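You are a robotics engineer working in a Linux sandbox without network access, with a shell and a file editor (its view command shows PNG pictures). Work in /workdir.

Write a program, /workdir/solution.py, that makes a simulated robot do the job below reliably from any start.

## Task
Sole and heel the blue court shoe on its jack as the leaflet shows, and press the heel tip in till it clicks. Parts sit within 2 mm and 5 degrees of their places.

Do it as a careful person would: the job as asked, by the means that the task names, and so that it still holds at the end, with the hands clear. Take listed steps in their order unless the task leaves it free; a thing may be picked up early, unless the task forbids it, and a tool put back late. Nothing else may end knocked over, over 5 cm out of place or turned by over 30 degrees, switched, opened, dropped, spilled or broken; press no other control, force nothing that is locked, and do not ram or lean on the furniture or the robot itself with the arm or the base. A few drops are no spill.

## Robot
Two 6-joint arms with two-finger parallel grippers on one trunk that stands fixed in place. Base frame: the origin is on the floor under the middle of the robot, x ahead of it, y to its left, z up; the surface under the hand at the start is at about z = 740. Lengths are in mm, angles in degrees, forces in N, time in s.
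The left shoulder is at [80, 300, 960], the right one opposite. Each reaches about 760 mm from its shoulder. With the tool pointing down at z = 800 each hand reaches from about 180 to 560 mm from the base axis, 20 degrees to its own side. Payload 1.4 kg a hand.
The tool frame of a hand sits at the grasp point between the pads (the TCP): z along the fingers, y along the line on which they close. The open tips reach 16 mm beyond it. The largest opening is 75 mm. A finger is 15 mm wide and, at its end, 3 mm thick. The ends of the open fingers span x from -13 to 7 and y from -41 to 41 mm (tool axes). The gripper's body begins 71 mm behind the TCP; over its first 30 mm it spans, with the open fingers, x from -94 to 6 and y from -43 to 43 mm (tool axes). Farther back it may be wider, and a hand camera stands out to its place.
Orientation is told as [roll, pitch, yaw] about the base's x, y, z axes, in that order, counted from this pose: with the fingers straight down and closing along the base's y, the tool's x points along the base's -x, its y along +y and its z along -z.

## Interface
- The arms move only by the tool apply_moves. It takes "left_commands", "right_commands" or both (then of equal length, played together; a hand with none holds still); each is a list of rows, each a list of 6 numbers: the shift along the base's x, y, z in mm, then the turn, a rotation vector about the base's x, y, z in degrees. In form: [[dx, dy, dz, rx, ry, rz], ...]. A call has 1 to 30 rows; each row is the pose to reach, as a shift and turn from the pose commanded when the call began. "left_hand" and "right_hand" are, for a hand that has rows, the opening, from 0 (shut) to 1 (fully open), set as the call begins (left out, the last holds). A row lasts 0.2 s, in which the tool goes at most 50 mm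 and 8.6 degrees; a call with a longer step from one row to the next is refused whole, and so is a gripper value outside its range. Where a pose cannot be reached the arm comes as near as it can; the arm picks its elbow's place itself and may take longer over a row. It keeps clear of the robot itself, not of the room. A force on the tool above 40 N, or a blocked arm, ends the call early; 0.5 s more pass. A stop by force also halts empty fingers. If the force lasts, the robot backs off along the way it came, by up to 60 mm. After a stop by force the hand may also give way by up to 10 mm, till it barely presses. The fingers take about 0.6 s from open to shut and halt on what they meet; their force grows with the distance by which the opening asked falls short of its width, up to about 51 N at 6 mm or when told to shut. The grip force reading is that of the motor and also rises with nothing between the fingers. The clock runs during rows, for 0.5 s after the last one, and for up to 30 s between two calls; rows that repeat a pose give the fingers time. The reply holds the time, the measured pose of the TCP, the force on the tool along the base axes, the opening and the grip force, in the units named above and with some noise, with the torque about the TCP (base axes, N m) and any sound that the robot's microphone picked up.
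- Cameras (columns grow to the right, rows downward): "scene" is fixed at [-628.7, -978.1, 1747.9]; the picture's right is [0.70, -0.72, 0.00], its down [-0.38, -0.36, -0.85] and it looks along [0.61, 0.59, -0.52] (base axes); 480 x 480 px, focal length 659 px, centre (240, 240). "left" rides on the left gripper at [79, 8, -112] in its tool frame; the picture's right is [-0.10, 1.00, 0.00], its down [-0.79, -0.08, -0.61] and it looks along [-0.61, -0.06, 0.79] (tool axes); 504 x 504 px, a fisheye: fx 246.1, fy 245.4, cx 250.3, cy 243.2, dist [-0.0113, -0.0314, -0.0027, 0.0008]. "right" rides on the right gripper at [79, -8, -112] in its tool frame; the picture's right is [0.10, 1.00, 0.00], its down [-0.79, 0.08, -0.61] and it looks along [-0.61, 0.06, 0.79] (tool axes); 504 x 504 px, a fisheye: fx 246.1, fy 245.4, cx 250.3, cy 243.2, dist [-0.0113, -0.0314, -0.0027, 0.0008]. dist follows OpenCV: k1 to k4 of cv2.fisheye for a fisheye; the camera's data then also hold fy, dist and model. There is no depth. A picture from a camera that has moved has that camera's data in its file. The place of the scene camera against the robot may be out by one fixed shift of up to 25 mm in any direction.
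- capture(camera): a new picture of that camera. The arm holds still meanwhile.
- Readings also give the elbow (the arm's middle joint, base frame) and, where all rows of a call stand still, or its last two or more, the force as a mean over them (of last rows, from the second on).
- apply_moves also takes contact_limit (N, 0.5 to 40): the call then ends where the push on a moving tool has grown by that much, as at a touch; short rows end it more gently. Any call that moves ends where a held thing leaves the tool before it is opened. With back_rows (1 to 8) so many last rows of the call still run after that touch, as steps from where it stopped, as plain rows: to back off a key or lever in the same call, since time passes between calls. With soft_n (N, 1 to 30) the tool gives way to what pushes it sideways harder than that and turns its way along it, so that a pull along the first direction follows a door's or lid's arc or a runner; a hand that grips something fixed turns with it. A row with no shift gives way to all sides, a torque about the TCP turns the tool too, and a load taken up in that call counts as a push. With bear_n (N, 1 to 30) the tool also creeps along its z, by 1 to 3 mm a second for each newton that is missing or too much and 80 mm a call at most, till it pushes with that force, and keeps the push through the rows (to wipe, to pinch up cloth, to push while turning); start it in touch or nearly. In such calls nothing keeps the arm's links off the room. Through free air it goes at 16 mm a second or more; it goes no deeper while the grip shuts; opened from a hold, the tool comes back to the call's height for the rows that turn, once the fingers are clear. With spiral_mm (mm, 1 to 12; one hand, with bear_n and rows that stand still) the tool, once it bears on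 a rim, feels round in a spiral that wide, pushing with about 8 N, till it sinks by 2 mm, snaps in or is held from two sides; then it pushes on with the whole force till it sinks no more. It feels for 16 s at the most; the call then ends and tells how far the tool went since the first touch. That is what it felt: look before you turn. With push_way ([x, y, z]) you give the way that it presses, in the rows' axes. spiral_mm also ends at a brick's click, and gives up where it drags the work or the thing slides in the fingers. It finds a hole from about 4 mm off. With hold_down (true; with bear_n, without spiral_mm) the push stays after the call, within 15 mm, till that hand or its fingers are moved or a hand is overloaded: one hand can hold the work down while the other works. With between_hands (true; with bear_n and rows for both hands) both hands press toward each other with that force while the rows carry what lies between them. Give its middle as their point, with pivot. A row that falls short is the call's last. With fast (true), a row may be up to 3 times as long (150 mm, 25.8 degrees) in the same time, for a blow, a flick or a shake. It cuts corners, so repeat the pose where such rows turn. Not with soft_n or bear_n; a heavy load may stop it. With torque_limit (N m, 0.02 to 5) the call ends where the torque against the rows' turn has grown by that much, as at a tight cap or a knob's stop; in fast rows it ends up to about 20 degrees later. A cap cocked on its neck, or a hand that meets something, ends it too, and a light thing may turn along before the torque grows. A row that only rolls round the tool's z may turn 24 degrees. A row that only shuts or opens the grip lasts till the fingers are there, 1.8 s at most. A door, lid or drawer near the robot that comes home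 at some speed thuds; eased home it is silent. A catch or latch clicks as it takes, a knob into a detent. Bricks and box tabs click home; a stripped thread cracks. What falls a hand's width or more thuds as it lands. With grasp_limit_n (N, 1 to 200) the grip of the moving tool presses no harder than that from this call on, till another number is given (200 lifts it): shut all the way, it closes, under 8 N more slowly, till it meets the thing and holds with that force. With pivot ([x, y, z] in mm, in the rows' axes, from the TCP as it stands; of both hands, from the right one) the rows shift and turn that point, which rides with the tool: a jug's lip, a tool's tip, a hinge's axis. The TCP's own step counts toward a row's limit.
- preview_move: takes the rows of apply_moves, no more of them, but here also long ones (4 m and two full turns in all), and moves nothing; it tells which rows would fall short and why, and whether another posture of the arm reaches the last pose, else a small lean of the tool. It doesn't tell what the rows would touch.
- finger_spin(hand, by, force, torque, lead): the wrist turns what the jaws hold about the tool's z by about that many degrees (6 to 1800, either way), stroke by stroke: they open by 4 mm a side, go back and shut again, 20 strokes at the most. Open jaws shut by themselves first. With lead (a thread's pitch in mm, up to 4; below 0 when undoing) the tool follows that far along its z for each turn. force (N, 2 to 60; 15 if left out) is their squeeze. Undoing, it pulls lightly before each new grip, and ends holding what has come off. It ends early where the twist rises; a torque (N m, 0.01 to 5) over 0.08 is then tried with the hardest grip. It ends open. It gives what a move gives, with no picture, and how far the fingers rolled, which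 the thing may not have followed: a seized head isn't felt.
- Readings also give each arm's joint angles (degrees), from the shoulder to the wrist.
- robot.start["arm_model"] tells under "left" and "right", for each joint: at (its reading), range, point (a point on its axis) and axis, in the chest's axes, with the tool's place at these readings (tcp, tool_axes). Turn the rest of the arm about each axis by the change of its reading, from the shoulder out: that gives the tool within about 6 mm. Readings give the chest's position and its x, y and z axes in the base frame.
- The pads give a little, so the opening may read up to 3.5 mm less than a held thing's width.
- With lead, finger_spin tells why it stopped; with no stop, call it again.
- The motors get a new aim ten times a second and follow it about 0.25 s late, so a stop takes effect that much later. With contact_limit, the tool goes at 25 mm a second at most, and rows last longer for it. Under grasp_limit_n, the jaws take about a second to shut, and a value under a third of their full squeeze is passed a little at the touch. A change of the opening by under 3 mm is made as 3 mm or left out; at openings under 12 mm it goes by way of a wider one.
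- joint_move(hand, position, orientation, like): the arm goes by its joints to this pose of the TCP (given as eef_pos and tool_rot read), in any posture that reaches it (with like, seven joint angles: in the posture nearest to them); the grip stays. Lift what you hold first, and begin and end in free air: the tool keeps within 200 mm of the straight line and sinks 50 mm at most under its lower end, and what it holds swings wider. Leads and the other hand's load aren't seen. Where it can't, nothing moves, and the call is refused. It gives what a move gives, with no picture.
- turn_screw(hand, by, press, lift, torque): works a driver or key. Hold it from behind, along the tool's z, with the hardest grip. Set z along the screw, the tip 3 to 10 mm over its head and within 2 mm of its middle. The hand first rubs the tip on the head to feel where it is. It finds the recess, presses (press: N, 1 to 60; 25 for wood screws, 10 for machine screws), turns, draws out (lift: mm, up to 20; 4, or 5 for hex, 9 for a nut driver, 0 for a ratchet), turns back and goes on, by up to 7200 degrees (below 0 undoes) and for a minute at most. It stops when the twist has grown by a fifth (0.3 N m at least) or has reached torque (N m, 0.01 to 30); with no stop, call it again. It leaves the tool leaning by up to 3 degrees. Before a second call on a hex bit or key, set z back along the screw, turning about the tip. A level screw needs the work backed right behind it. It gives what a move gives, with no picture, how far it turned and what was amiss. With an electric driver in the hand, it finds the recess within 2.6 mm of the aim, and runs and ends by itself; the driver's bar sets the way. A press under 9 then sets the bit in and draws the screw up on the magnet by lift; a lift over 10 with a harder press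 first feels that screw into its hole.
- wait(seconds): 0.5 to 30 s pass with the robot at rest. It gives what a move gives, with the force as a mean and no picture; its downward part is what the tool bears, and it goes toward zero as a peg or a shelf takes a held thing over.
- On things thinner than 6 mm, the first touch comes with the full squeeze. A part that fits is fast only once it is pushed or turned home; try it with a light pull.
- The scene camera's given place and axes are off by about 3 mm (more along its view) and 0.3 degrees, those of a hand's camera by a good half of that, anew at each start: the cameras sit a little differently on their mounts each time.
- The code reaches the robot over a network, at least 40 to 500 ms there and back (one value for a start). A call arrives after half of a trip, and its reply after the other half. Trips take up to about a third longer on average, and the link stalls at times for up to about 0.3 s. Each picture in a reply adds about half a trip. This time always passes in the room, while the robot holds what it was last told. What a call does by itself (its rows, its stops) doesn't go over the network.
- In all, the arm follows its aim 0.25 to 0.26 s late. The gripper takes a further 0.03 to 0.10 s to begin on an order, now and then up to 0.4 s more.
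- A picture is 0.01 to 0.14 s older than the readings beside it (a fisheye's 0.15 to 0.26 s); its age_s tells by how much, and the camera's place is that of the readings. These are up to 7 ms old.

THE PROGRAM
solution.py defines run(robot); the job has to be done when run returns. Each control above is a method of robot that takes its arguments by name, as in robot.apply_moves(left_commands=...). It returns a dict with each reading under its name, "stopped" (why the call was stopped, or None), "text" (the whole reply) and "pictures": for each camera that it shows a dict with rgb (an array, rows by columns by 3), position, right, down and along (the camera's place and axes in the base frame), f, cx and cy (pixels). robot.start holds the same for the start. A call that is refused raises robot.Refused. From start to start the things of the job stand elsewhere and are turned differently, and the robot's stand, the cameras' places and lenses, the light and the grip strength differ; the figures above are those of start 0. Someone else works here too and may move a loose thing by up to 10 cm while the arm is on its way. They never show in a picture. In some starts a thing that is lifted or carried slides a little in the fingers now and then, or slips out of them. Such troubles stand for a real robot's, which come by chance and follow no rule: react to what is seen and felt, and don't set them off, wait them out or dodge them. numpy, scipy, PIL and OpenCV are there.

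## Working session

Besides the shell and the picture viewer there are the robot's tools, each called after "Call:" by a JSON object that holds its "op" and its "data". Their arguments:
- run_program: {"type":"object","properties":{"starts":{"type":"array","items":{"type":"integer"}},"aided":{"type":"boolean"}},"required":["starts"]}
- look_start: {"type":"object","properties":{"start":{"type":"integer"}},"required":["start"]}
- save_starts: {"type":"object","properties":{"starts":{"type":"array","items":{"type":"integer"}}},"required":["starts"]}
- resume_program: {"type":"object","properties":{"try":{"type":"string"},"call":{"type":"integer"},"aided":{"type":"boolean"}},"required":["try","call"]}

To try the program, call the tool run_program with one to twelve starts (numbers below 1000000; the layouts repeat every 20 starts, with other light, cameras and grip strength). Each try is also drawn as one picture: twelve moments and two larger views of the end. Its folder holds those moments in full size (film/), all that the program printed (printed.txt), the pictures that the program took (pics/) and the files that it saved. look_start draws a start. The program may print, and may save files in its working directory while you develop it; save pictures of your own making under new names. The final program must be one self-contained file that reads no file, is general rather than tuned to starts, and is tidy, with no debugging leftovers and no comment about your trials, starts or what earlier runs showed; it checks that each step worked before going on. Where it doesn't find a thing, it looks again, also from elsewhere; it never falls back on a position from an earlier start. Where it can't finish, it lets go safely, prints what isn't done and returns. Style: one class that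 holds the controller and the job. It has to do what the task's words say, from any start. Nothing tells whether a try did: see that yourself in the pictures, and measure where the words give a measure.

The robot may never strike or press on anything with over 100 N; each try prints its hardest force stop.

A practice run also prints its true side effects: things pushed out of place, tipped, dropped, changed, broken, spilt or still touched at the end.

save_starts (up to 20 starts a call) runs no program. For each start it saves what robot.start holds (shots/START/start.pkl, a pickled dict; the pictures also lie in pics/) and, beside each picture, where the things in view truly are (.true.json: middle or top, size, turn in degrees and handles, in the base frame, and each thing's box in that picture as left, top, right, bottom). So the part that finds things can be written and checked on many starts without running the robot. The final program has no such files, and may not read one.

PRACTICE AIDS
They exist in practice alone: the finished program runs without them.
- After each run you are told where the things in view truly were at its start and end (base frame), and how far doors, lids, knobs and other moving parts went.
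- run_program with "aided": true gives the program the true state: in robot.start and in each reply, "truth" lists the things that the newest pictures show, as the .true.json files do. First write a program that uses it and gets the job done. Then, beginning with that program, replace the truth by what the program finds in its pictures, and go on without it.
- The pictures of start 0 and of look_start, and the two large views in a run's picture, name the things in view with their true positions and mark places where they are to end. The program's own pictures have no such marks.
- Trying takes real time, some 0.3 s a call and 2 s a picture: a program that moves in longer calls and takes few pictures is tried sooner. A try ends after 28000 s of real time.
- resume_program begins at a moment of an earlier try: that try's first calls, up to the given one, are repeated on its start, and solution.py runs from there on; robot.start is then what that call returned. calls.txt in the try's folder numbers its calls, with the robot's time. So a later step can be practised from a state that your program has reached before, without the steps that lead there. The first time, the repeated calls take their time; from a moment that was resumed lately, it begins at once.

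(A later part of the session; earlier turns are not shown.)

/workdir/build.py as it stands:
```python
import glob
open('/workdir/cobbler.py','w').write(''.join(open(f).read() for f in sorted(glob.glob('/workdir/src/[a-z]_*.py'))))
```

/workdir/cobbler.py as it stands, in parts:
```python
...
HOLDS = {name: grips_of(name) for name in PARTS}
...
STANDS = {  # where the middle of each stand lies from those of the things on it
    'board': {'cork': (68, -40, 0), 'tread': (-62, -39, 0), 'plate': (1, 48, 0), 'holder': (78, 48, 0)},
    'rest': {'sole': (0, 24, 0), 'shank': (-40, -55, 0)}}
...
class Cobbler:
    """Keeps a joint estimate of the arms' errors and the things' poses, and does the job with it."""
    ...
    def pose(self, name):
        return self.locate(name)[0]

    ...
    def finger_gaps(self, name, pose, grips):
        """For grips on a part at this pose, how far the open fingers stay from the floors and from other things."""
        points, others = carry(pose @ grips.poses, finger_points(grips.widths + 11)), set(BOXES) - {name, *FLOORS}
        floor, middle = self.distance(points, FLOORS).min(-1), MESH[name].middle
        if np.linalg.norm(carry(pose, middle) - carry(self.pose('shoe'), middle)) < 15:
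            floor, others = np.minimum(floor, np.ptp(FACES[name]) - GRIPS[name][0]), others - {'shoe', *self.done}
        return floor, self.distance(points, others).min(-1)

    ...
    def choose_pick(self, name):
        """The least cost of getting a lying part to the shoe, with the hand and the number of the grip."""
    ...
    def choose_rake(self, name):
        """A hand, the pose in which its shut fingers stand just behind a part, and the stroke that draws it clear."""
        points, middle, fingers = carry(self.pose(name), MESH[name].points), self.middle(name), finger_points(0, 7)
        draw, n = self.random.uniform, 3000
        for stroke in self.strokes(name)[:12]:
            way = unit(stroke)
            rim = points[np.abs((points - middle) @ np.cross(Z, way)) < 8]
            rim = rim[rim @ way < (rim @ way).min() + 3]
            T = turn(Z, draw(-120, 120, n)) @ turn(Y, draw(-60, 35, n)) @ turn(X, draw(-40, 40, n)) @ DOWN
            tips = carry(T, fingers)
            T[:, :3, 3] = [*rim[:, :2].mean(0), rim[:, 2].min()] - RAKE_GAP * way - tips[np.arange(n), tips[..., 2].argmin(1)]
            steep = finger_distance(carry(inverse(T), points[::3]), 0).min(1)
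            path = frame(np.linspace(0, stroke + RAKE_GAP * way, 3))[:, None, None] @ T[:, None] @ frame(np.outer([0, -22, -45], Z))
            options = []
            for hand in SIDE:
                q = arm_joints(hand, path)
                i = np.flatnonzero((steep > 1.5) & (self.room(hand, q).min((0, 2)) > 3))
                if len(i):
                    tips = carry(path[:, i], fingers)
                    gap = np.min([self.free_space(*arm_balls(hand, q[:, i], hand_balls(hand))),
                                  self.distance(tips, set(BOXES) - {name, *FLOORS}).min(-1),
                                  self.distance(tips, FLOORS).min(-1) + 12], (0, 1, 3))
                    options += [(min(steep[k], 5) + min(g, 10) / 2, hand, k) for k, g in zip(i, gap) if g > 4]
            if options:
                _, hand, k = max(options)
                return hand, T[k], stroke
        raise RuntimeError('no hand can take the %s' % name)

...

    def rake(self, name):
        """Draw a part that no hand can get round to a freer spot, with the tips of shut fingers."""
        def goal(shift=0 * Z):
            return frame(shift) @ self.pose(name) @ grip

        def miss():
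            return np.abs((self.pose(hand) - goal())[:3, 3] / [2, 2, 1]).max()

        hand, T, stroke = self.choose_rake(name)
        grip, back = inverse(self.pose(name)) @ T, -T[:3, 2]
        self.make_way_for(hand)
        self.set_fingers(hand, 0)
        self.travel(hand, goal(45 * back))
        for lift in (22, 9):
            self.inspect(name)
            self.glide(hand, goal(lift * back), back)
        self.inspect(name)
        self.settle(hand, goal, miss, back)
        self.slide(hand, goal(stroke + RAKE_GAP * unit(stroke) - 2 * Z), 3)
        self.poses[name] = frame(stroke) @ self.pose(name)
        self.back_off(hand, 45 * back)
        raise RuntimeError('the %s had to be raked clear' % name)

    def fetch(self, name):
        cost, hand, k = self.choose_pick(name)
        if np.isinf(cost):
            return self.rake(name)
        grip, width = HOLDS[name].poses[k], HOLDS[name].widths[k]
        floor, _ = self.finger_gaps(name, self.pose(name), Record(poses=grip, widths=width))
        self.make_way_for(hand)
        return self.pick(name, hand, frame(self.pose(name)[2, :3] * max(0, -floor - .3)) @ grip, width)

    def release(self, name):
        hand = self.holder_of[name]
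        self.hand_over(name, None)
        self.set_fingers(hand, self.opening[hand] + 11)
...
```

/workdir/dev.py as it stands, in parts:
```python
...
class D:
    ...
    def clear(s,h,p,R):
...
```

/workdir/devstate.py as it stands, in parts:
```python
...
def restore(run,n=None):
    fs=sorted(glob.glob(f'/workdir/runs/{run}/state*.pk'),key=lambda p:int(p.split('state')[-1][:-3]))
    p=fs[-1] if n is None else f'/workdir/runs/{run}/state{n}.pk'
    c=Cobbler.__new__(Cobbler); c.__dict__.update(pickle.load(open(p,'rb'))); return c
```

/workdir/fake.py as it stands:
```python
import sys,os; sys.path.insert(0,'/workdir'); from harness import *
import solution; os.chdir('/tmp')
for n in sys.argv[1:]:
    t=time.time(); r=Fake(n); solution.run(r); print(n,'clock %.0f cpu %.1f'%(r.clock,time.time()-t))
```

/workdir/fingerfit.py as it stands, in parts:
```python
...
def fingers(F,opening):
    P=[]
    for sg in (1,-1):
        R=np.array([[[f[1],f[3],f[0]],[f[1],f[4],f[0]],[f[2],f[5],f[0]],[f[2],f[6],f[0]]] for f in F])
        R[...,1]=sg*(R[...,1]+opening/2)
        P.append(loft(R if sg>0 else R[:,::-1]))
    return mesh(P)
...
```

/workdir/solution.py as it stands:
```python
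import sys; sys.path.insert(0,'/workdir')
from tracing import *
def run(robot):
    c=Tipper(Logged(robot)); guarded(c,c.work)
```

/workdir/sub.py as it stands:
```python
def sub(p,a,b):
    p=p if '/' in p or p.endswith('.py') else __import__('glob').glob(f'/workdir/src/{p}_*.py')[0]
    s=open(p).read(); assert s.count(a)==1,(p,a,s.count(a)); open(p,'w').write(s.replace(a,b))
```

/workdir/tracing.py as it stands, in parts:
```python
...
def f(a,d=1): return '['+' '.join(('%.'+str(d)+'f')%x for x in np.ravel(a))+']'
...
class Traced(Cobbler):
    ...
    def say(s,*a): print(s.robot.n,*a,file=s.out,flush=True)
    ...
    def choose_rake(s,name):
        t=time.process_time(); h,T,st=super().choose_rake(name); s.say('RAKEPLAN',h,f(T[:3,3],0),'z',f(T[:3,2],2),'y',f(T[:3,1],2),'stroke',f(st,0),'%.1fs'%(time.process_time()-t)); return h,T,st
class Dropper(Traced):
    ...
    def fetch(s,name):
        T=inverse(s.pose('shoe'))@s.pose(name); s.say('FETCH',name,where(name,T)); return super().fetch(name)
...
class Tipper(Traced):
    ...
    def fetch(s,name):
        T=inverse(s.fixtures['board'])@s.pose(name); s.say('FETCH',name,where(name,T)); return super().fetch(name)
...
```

```bash
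cd /workdir; cp /tmp/solution_028.py solution.py; grep -E "DROP|FETCH|RAKE|PICK|MISHAP|FINISHED|fingers" runs/029_start519/trace.txt | cut -c1-190 | tail -60
```

```text
107 FETCH tread [62 39 11] t0 h-0
107 PICK tread right way [0.09 -0.00 -1.00] close [0.05 1.00 0.00] at [-154 2 49] width 58.1
112  fingers r 69.1 -> 68.9 0.0
117  fingers r 0.0 -> 56.7 55.5
122 DROP tread -2 -18 -3
123  fingers r 67.7 -> 67.8 0.0
124 MISHAP dev drop of the tread
131 FETCH tread [59 20 12] t19 h-3
131 PICK tread right way [0.42 -0.04 -0.91] close [0.09 1.00 0.00] at [-175 3 52] width 57.5
136  fingers r 68.5 -> 68.9 0.0
142  fingers r 0.0 -> 0.0 42.3
143  fingers r 68.5 -> 68.6 0.0
144 MISHAP the fingers missed the tread
151 FETCH tread [61 18 10] t16 h-4
151 PICK tread right way [0.38 -0.03 -0.92] close [0.09 1.00 0.00] at [-175 3 52] width 57.5
156  fingers r 68.5 -> 68.6 0.0
161  fingers r 0.0 -> 0.0 42.6
162  fingers r 68.5 -> 68.6 0.0
163 MISHAP the fingers missed the tread
170 FETCH tread [63 10 8] t12 h-8
170 RAKE tread
170 RAKEPLAN right [384 -191 768] z [-0.30 0.38 -0.87] y [-0.87 -0.48 0.10] stroke [17 10 0] 10.3s
171  fingers r 0.0 -> 0.0 42.2
180 MISHAP the tread had to be raked clear
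187 FETCH tread [67 14 8] t13 h-7
187 RAKE tread
187 RAKEPLAN right [468 -172 770] z [0.03 0.54 -0.84] y [-1.00 0.06 -0.00] stroke [-20 0 0] 11.0s
188  fingers r 0.0 -> 0.0 42.4
197 MISHAP the tread had to be raked clear
204 FETCH tread [51 8 7] t13 h3
204 RAKE tread
204 RAKEPLAN right [381 -201 765] z [0.55 -0.29 -0.78] y [0.36 0.93 -0.09] stroke [20 31 0] 3.9s
205  fingers r 0.0 -> 0.0 42.2
214 MISHAP the tread had to be raked clear
222 FETCH tread [65 26 8] t14 h2
222 RAKE tread
222 RAKEPLAN right [435 -191 765] z [0.32 -0.13 -0.94] y [0.05 0.99 -0.12] stroke [-3 14 0] 2.5s
223  fingers r 0.0 -> 0.0 37.0
234 MISHAP the tread had to be raked clear
241 FETCH tread [64 31 9] t16 h4
241 RAKE tread
241 RAKEPLAN right [428 -187 764] z [0.38 -0.01 -0.93] y [0.02 1.00 -0.00] stroke [-2 8 0] 2.8s
242  fingers r 0.0 -> 0.0 42.3
252 MISHAP the tread had to be raked clear
259 FETCH tread [63 33 10] t17 h4
259 RAKE tread
259 RAKEPLAN right [431 -184 765] z [0.38 -0.02 -0.92] y [-0.03 1.00 -0.03] stroke [-1 6 0] 2.3s
260  fingers r 0.0 -> 0.0 41.1
269 MISHAP the tread had to be raked clear
276 FETCH tread [63 34 10] t18 h5
276 RAKE tread
276 RAKEPLAN right [465 -169 766] z [-0.01 0.64 -0.77] y [-1.00 -0.05 -0.02] stroke [-17 6 0] 1.8s
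277  fingers r 0.0 -> 0.0 38.8
286 MISHAP the tread had to be raked clear
293 FETCH tread [44 36 9] t13 h3
293 PICK tread right way [0.09 -0.00 -1.00] close [0.05 1.00 0.00] at [-154 2 49] width 58.1
298  fingers r 69.1 -> 68.9 0.1
303  fingers r 0.0 -> 56.7 55.0
312  fingers r 67.7 -> 67.8 0.1
314 FINISHED tread
```

```bash
cd /workdir; for s in 518 503 515; do echo == $s; grep -E "DROP|FETCH|RAKEPLAN|PICK|MISHAP|FINISHED" runs/029_start$s/trace.txt | cut -c1-170; done
```

```text
== 518
34 FETCH cork [-68 40 11] t0 h-0
34 PICK cork right way [0.26 -0.01 -0.97] close [0.05 1.00 0.00] at [-148 1 41] width 58.3
49 DROP cork 4 -22 -3
51 MISHAP dev drop of the cork
58 FETCH cork [-67 17 10] t16 h-3
58 PICK cork right way [0.26 -0.02 -0.97] close [0.07 1.00 0.00] at [-171 4 44] width 53.2
70 MISHAP the fingers missed the cork
77 FETCH cork [-53 41 11] t0 h7
77 PICK cork right way [0.67 -0.04 -0.74] close [0.05 1.00 0.00] at [-147 1 43] width 57.8
93 DROP cork -4 17 3
95 MISHAP dev drop of the cork
103 FETCH cork [-70 47 11] t0 h-1
103 PICK cork right way [0.50 -0.03 -0.87] close [0.05 1.00 0.00] at [-147 1 43] width 58.3
127 FINISHED cork
127 FETCH tread [61 39 12] t0 h-0
127 PICK tread right way [0.38 -0.02 -0.92] close [0.05 1.00 0.00] at [-152 2 51] width 58.0
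142 DROP tread -3 -23 4
144 MISHAP dev drop of the tread
152 FETCH tread [57 15 10] t16 h4
152 RAKEPLAN right [571 -190 764] z [0.13 -0.01 -0.99] y [0.99 -0.02 0.13] stroke [4 24 0] 1.4s
162 MISHAP the tread had to be raked clear
170 FETCH tread [61 33 12] t0 h-0
170 PICK tread right way [0.61 -0.03 -0.79] close [0.05 1.00 0.00] at [-152 2 52] width 58.0
192 FINISHED tread
== 503
34 FETCH cork [-68 40 11] t0 h-0
34 PICK cork right way [0.00 -0.00 -1.00] close [0.05 1.00 0.00] at [-150 1 40] width 58.4
49 DROP cork 4 -19 5
51 MISHAP dev drop of the cork
59 FETCH cork [-64 20 10] t20 h4
59 RAKEPLAN right [339 -225 764] z [-0.03 -0.05 -1.00] y [0.16 0.99 -0.05] stroke [-3 20 0] 2.9s
69 MISHAP the cork had to be raked clear
76 FETCH cork [-68 33 11] t0 h12
76 PICK cork right way [0.54 -0.03 -0.84] close [0.05 1.00 0.00] at [-147 1 43] width 58.1
92 DROP cork -1 16 1
94 MISHAP dev drop of the cork
102 FETCH cork [-70 44 11] t0 h-4
102 PICK cork right way [0.00 -0.00 -1.00] close [0.05 1.00 0.00] at [-150 1 40] width 58.4
129 FINISHED cork
129 FETCH tread [62 39 11] t0 h-0
129 PICK tread right way [0.09 -0.00 -1.00] close [0.05 1.00 0.00] at [-154 2 49] width 58.1
145 DROP tread -2 -21 3
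147 MISHAP dev drop of the tread
154 FETCH tread [57 15 9] t17 h3
154 RAKEPLAN right [455 -237 764] z [0.06 -0.02 -1.00] y [0.07 1.00 -0.02] stroke [5 24 0] 1.8s
164 MISHAP the tread had to be raked clear
171 FETCH tread [57 31 12] t0 h3
171 PICK tread right way [0.34 -0.02 -0.94] close [0.05 1.00 0.00] at [-152 2 51] width 58.0
193 FINISHED tread
== 515
34 FETCH cork [-68 40 11] t0 h0
34 PICK cork left way [0.17 -0.01 -0.98] close [0.05 1.00 0.00] at [-149 1 41] width 58.3
49 DROP cork 1 -22 -1
51 MISHAP dev drop of the cork
59 FETCH cork [-68 19 10] t18 h-1
59 RAKEPLAN right [388 -44 764] z [0.73 -0.14 -0.67] y [0.13 0.99 -0.06] stroke [-0 21 0] 3.7s
69 MISHAP the cork had to be raked clear
76 FETCH cork [-71 32 11] t0 h9
77 PICK cork left way [0.34 -0.02 -0.94] close [0.05 1.00 0.00] at [-147 1 42] width 58.3
92 DROP cork -4 16 4
94 MISHAP dev drop of the cork
103 FETCH cork [-71 49 11] t0 h2
104 PICK cork left way [0.00 -0.00 -1.00] close [0.07 1.00 0.00] at [-172 3 40] width 53.7
125 FINISHED cork
125 FETCH tread [62 40 11] t0 h-0
125 PICK tread left way [0.42 -0.02 -0.91] close [0.05 1.00 0.00] at [-152 2 51] width 58.0
140 DROP tread 0 -22 3
142 MISHAP dev drop of the tread
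150 FETCH tread [59 16 9] t17 h2
150 RAKEPLAN left [495 -48 765] z [0.17 -0.19 -0.97] y [0.87 -0.44 0.24] stroke [18 23 0] 6.3s
162 MISHAP the tread had to be raked clear
170 FETCH tread [69 34 12] t0 h3
171 PICK tread left way [0.64 -0.03 -0.77] close [0.05 1.00 0.00] at [-152 2 52] width 58.0
193 FINISHED tread
```

```bash
cd /workdir; python3 - <<'E'
from sub import sub
sub('e_d','''        """A hand, the pose in which its shut fingers stand just behind a part, and the stroke that draws it clear."""''','''        """A hand, the pose in which its shut fingers stand just behind a part and the stroke that draws it clear, or None."""''')
sub('e_d','''                return hand, T[k], stroke
        raise RuntimeError('no hand can take the %s' % name)''','''                return hand, T[k], stroke
        return None''')
sub('e_e','''    def rake(self, name):
        """Draw a part that no hand can get round to a freer spot, with the tips of shut fingers."""''','''    def rake(self, name, hand, T, stroke):
        """Draw a part that is hard to get round to a better spot, with the tips of shut fingers."""''')
sub('e_e','''        hand, T, stroke = self.choose_rake(name)
''','')
sub('e_e','''    def fetch(self, name):
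        cost, hand, k = self.choose_pick(name)
        if np.isinf(cost):
            return self.rake(name)
        grip, width = HOLDS[name].poses[k], HOLDS[name].widths[k]
        floor, _ = self.finger_gaps(name, self.pose(name), Record(poses=grip, widths=width))
''','''    def fetch(self, name):
        """Pick a lying part up; rake it instead where there is no grip, or only a shallow one on a thin part that leans."""
        cost, hand, k = self.choose_pick(name)
        grip, width = HOLDS[name].poses[k], HOLDS[name].widths[k]
        floor, _ = self.finger_gaps(name, self.pose(name), Record(poses=grip, widths=width))
        shallow = name in STANDS['board'] and floor < 0 and abs((self.pose(name) @ grip)[2, 1]) > .15
        raking = (shallow or np.isinf(cost)) and self.choose_rake(name)
        if raking:
            return self.rake(name, *raking)
        if np.isinf(cost):
            raise RuntimeError('no hand can take the %s' % name)
''')
sub('tracing.py',"""h,T,st=super().choose_rake(name); s.say(""","""r=super().choose_rake(name)
        if not r: s.say('RAKEPLAN none'); return r
        h,T,st=r; s.say(""")
E
python3 build.py; cat > /tmp/z4.py <<'E'
import sys; sys.path.insert(0,'/tmp')
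from drop import *
class Stop(Exception): pass
def show(tag):
    def g(s,name,*a): print('  ->',tag,name,a[0],f(a[-1],0)); raise Stop
    return g
Cobbler.rake=show('rake'); Cobbler.pick=show('pick'); Cobbler.make_way_for=lambda s,h:0
for run,n,name in (('029_start519',131,'tread'),('029_start519',151,'tread'),('029_start518',58,'cork'),('029_start519',293,'tread'),('029_start518',34,'cork'),('029_start518',77,'cork')):
    c=restore(run,n); print(run,n,name)
    try: c.fetch(name)
    except Stop: pass
E
timeout 500 python3 /tmp/z4.py; timeout 300 python3 fake.py 3 | tail -3
```

```text
029_start519 131 tread
  -> rake tread left [12 18 0]
029_start519 151 tread
  -> rake tread right [10 21 0]
029_start518 58 cork
  -> rake cork right [-2 23 0]
029_start519 293 tread
  -> pick tread right [58]
029_start518 34 cork
  -> pick cork right [58]
029_start518 77 cork
  -> pick cork right [58]
Stopping: the shoe is not to be seen.
Not done: shank, cork, sole, tread, heel, plate, tip.
3 clock 61 cpu 24.4
```

```bash
cd /workdir; cp cobbler.py solution.py; cp cobbler.py /tmp/solution_030.py; rm -rf /tmp/src_030; cp -r src /tmp/src_030; wc solution.py; grep -nE "open\(|pickle|truth|debug|TODO|trial|earlier|practice" solution.py; sed -n 1,30p solution.py; python3 -m pyflakes solution.py 2>&1 | head; awk 'length>150' solution.py | wc -l; grep -n "^class " solution.py
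```

```text
  1902  13802 107067 solution.py
631:def trial_turns(name, square, random, count=4000):
1026:                   enumerate(anneal(views[:3], name, spot, trial_turns(name, square, self.random), self.random)[:6])]
"""Sole and heel the court shoe: shank, cork, sole, tread, heel, plate and tip go on in the leaflet's order.

The hands' cameras are matched with edge models of the shoe and its parts. One Kalman filter holds the things' poses
together with the errors of the arms' readings, so every grip and every fit is steered by what is seen.
Lengths are in mm; joint angles are in radians, other angles mostly in degrees.
"""
from contextlib import suppress
from functools import partial
from itertools import product
from types import SimpleNamespace as Record

import cv2
import numpy as np
from scipy import ndimage
from scipy.spatial.transform import Rotation

DEG = np.pi / 180
X, Y, Z = np.eye(3)


# ---------------------------------------------------------------- rigid poses (4 x 4, also in stacks)

def unit(v):
    return v / (np.linalg.norm(v, axis=-1, keepdims=True) + 1e-12)


def skew(v):
    return np.cross(np.eye(3), np.asarray(v, float)[..., None, :])


python3.13: No module named pyflakes
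0
835:class Cobbler:
```

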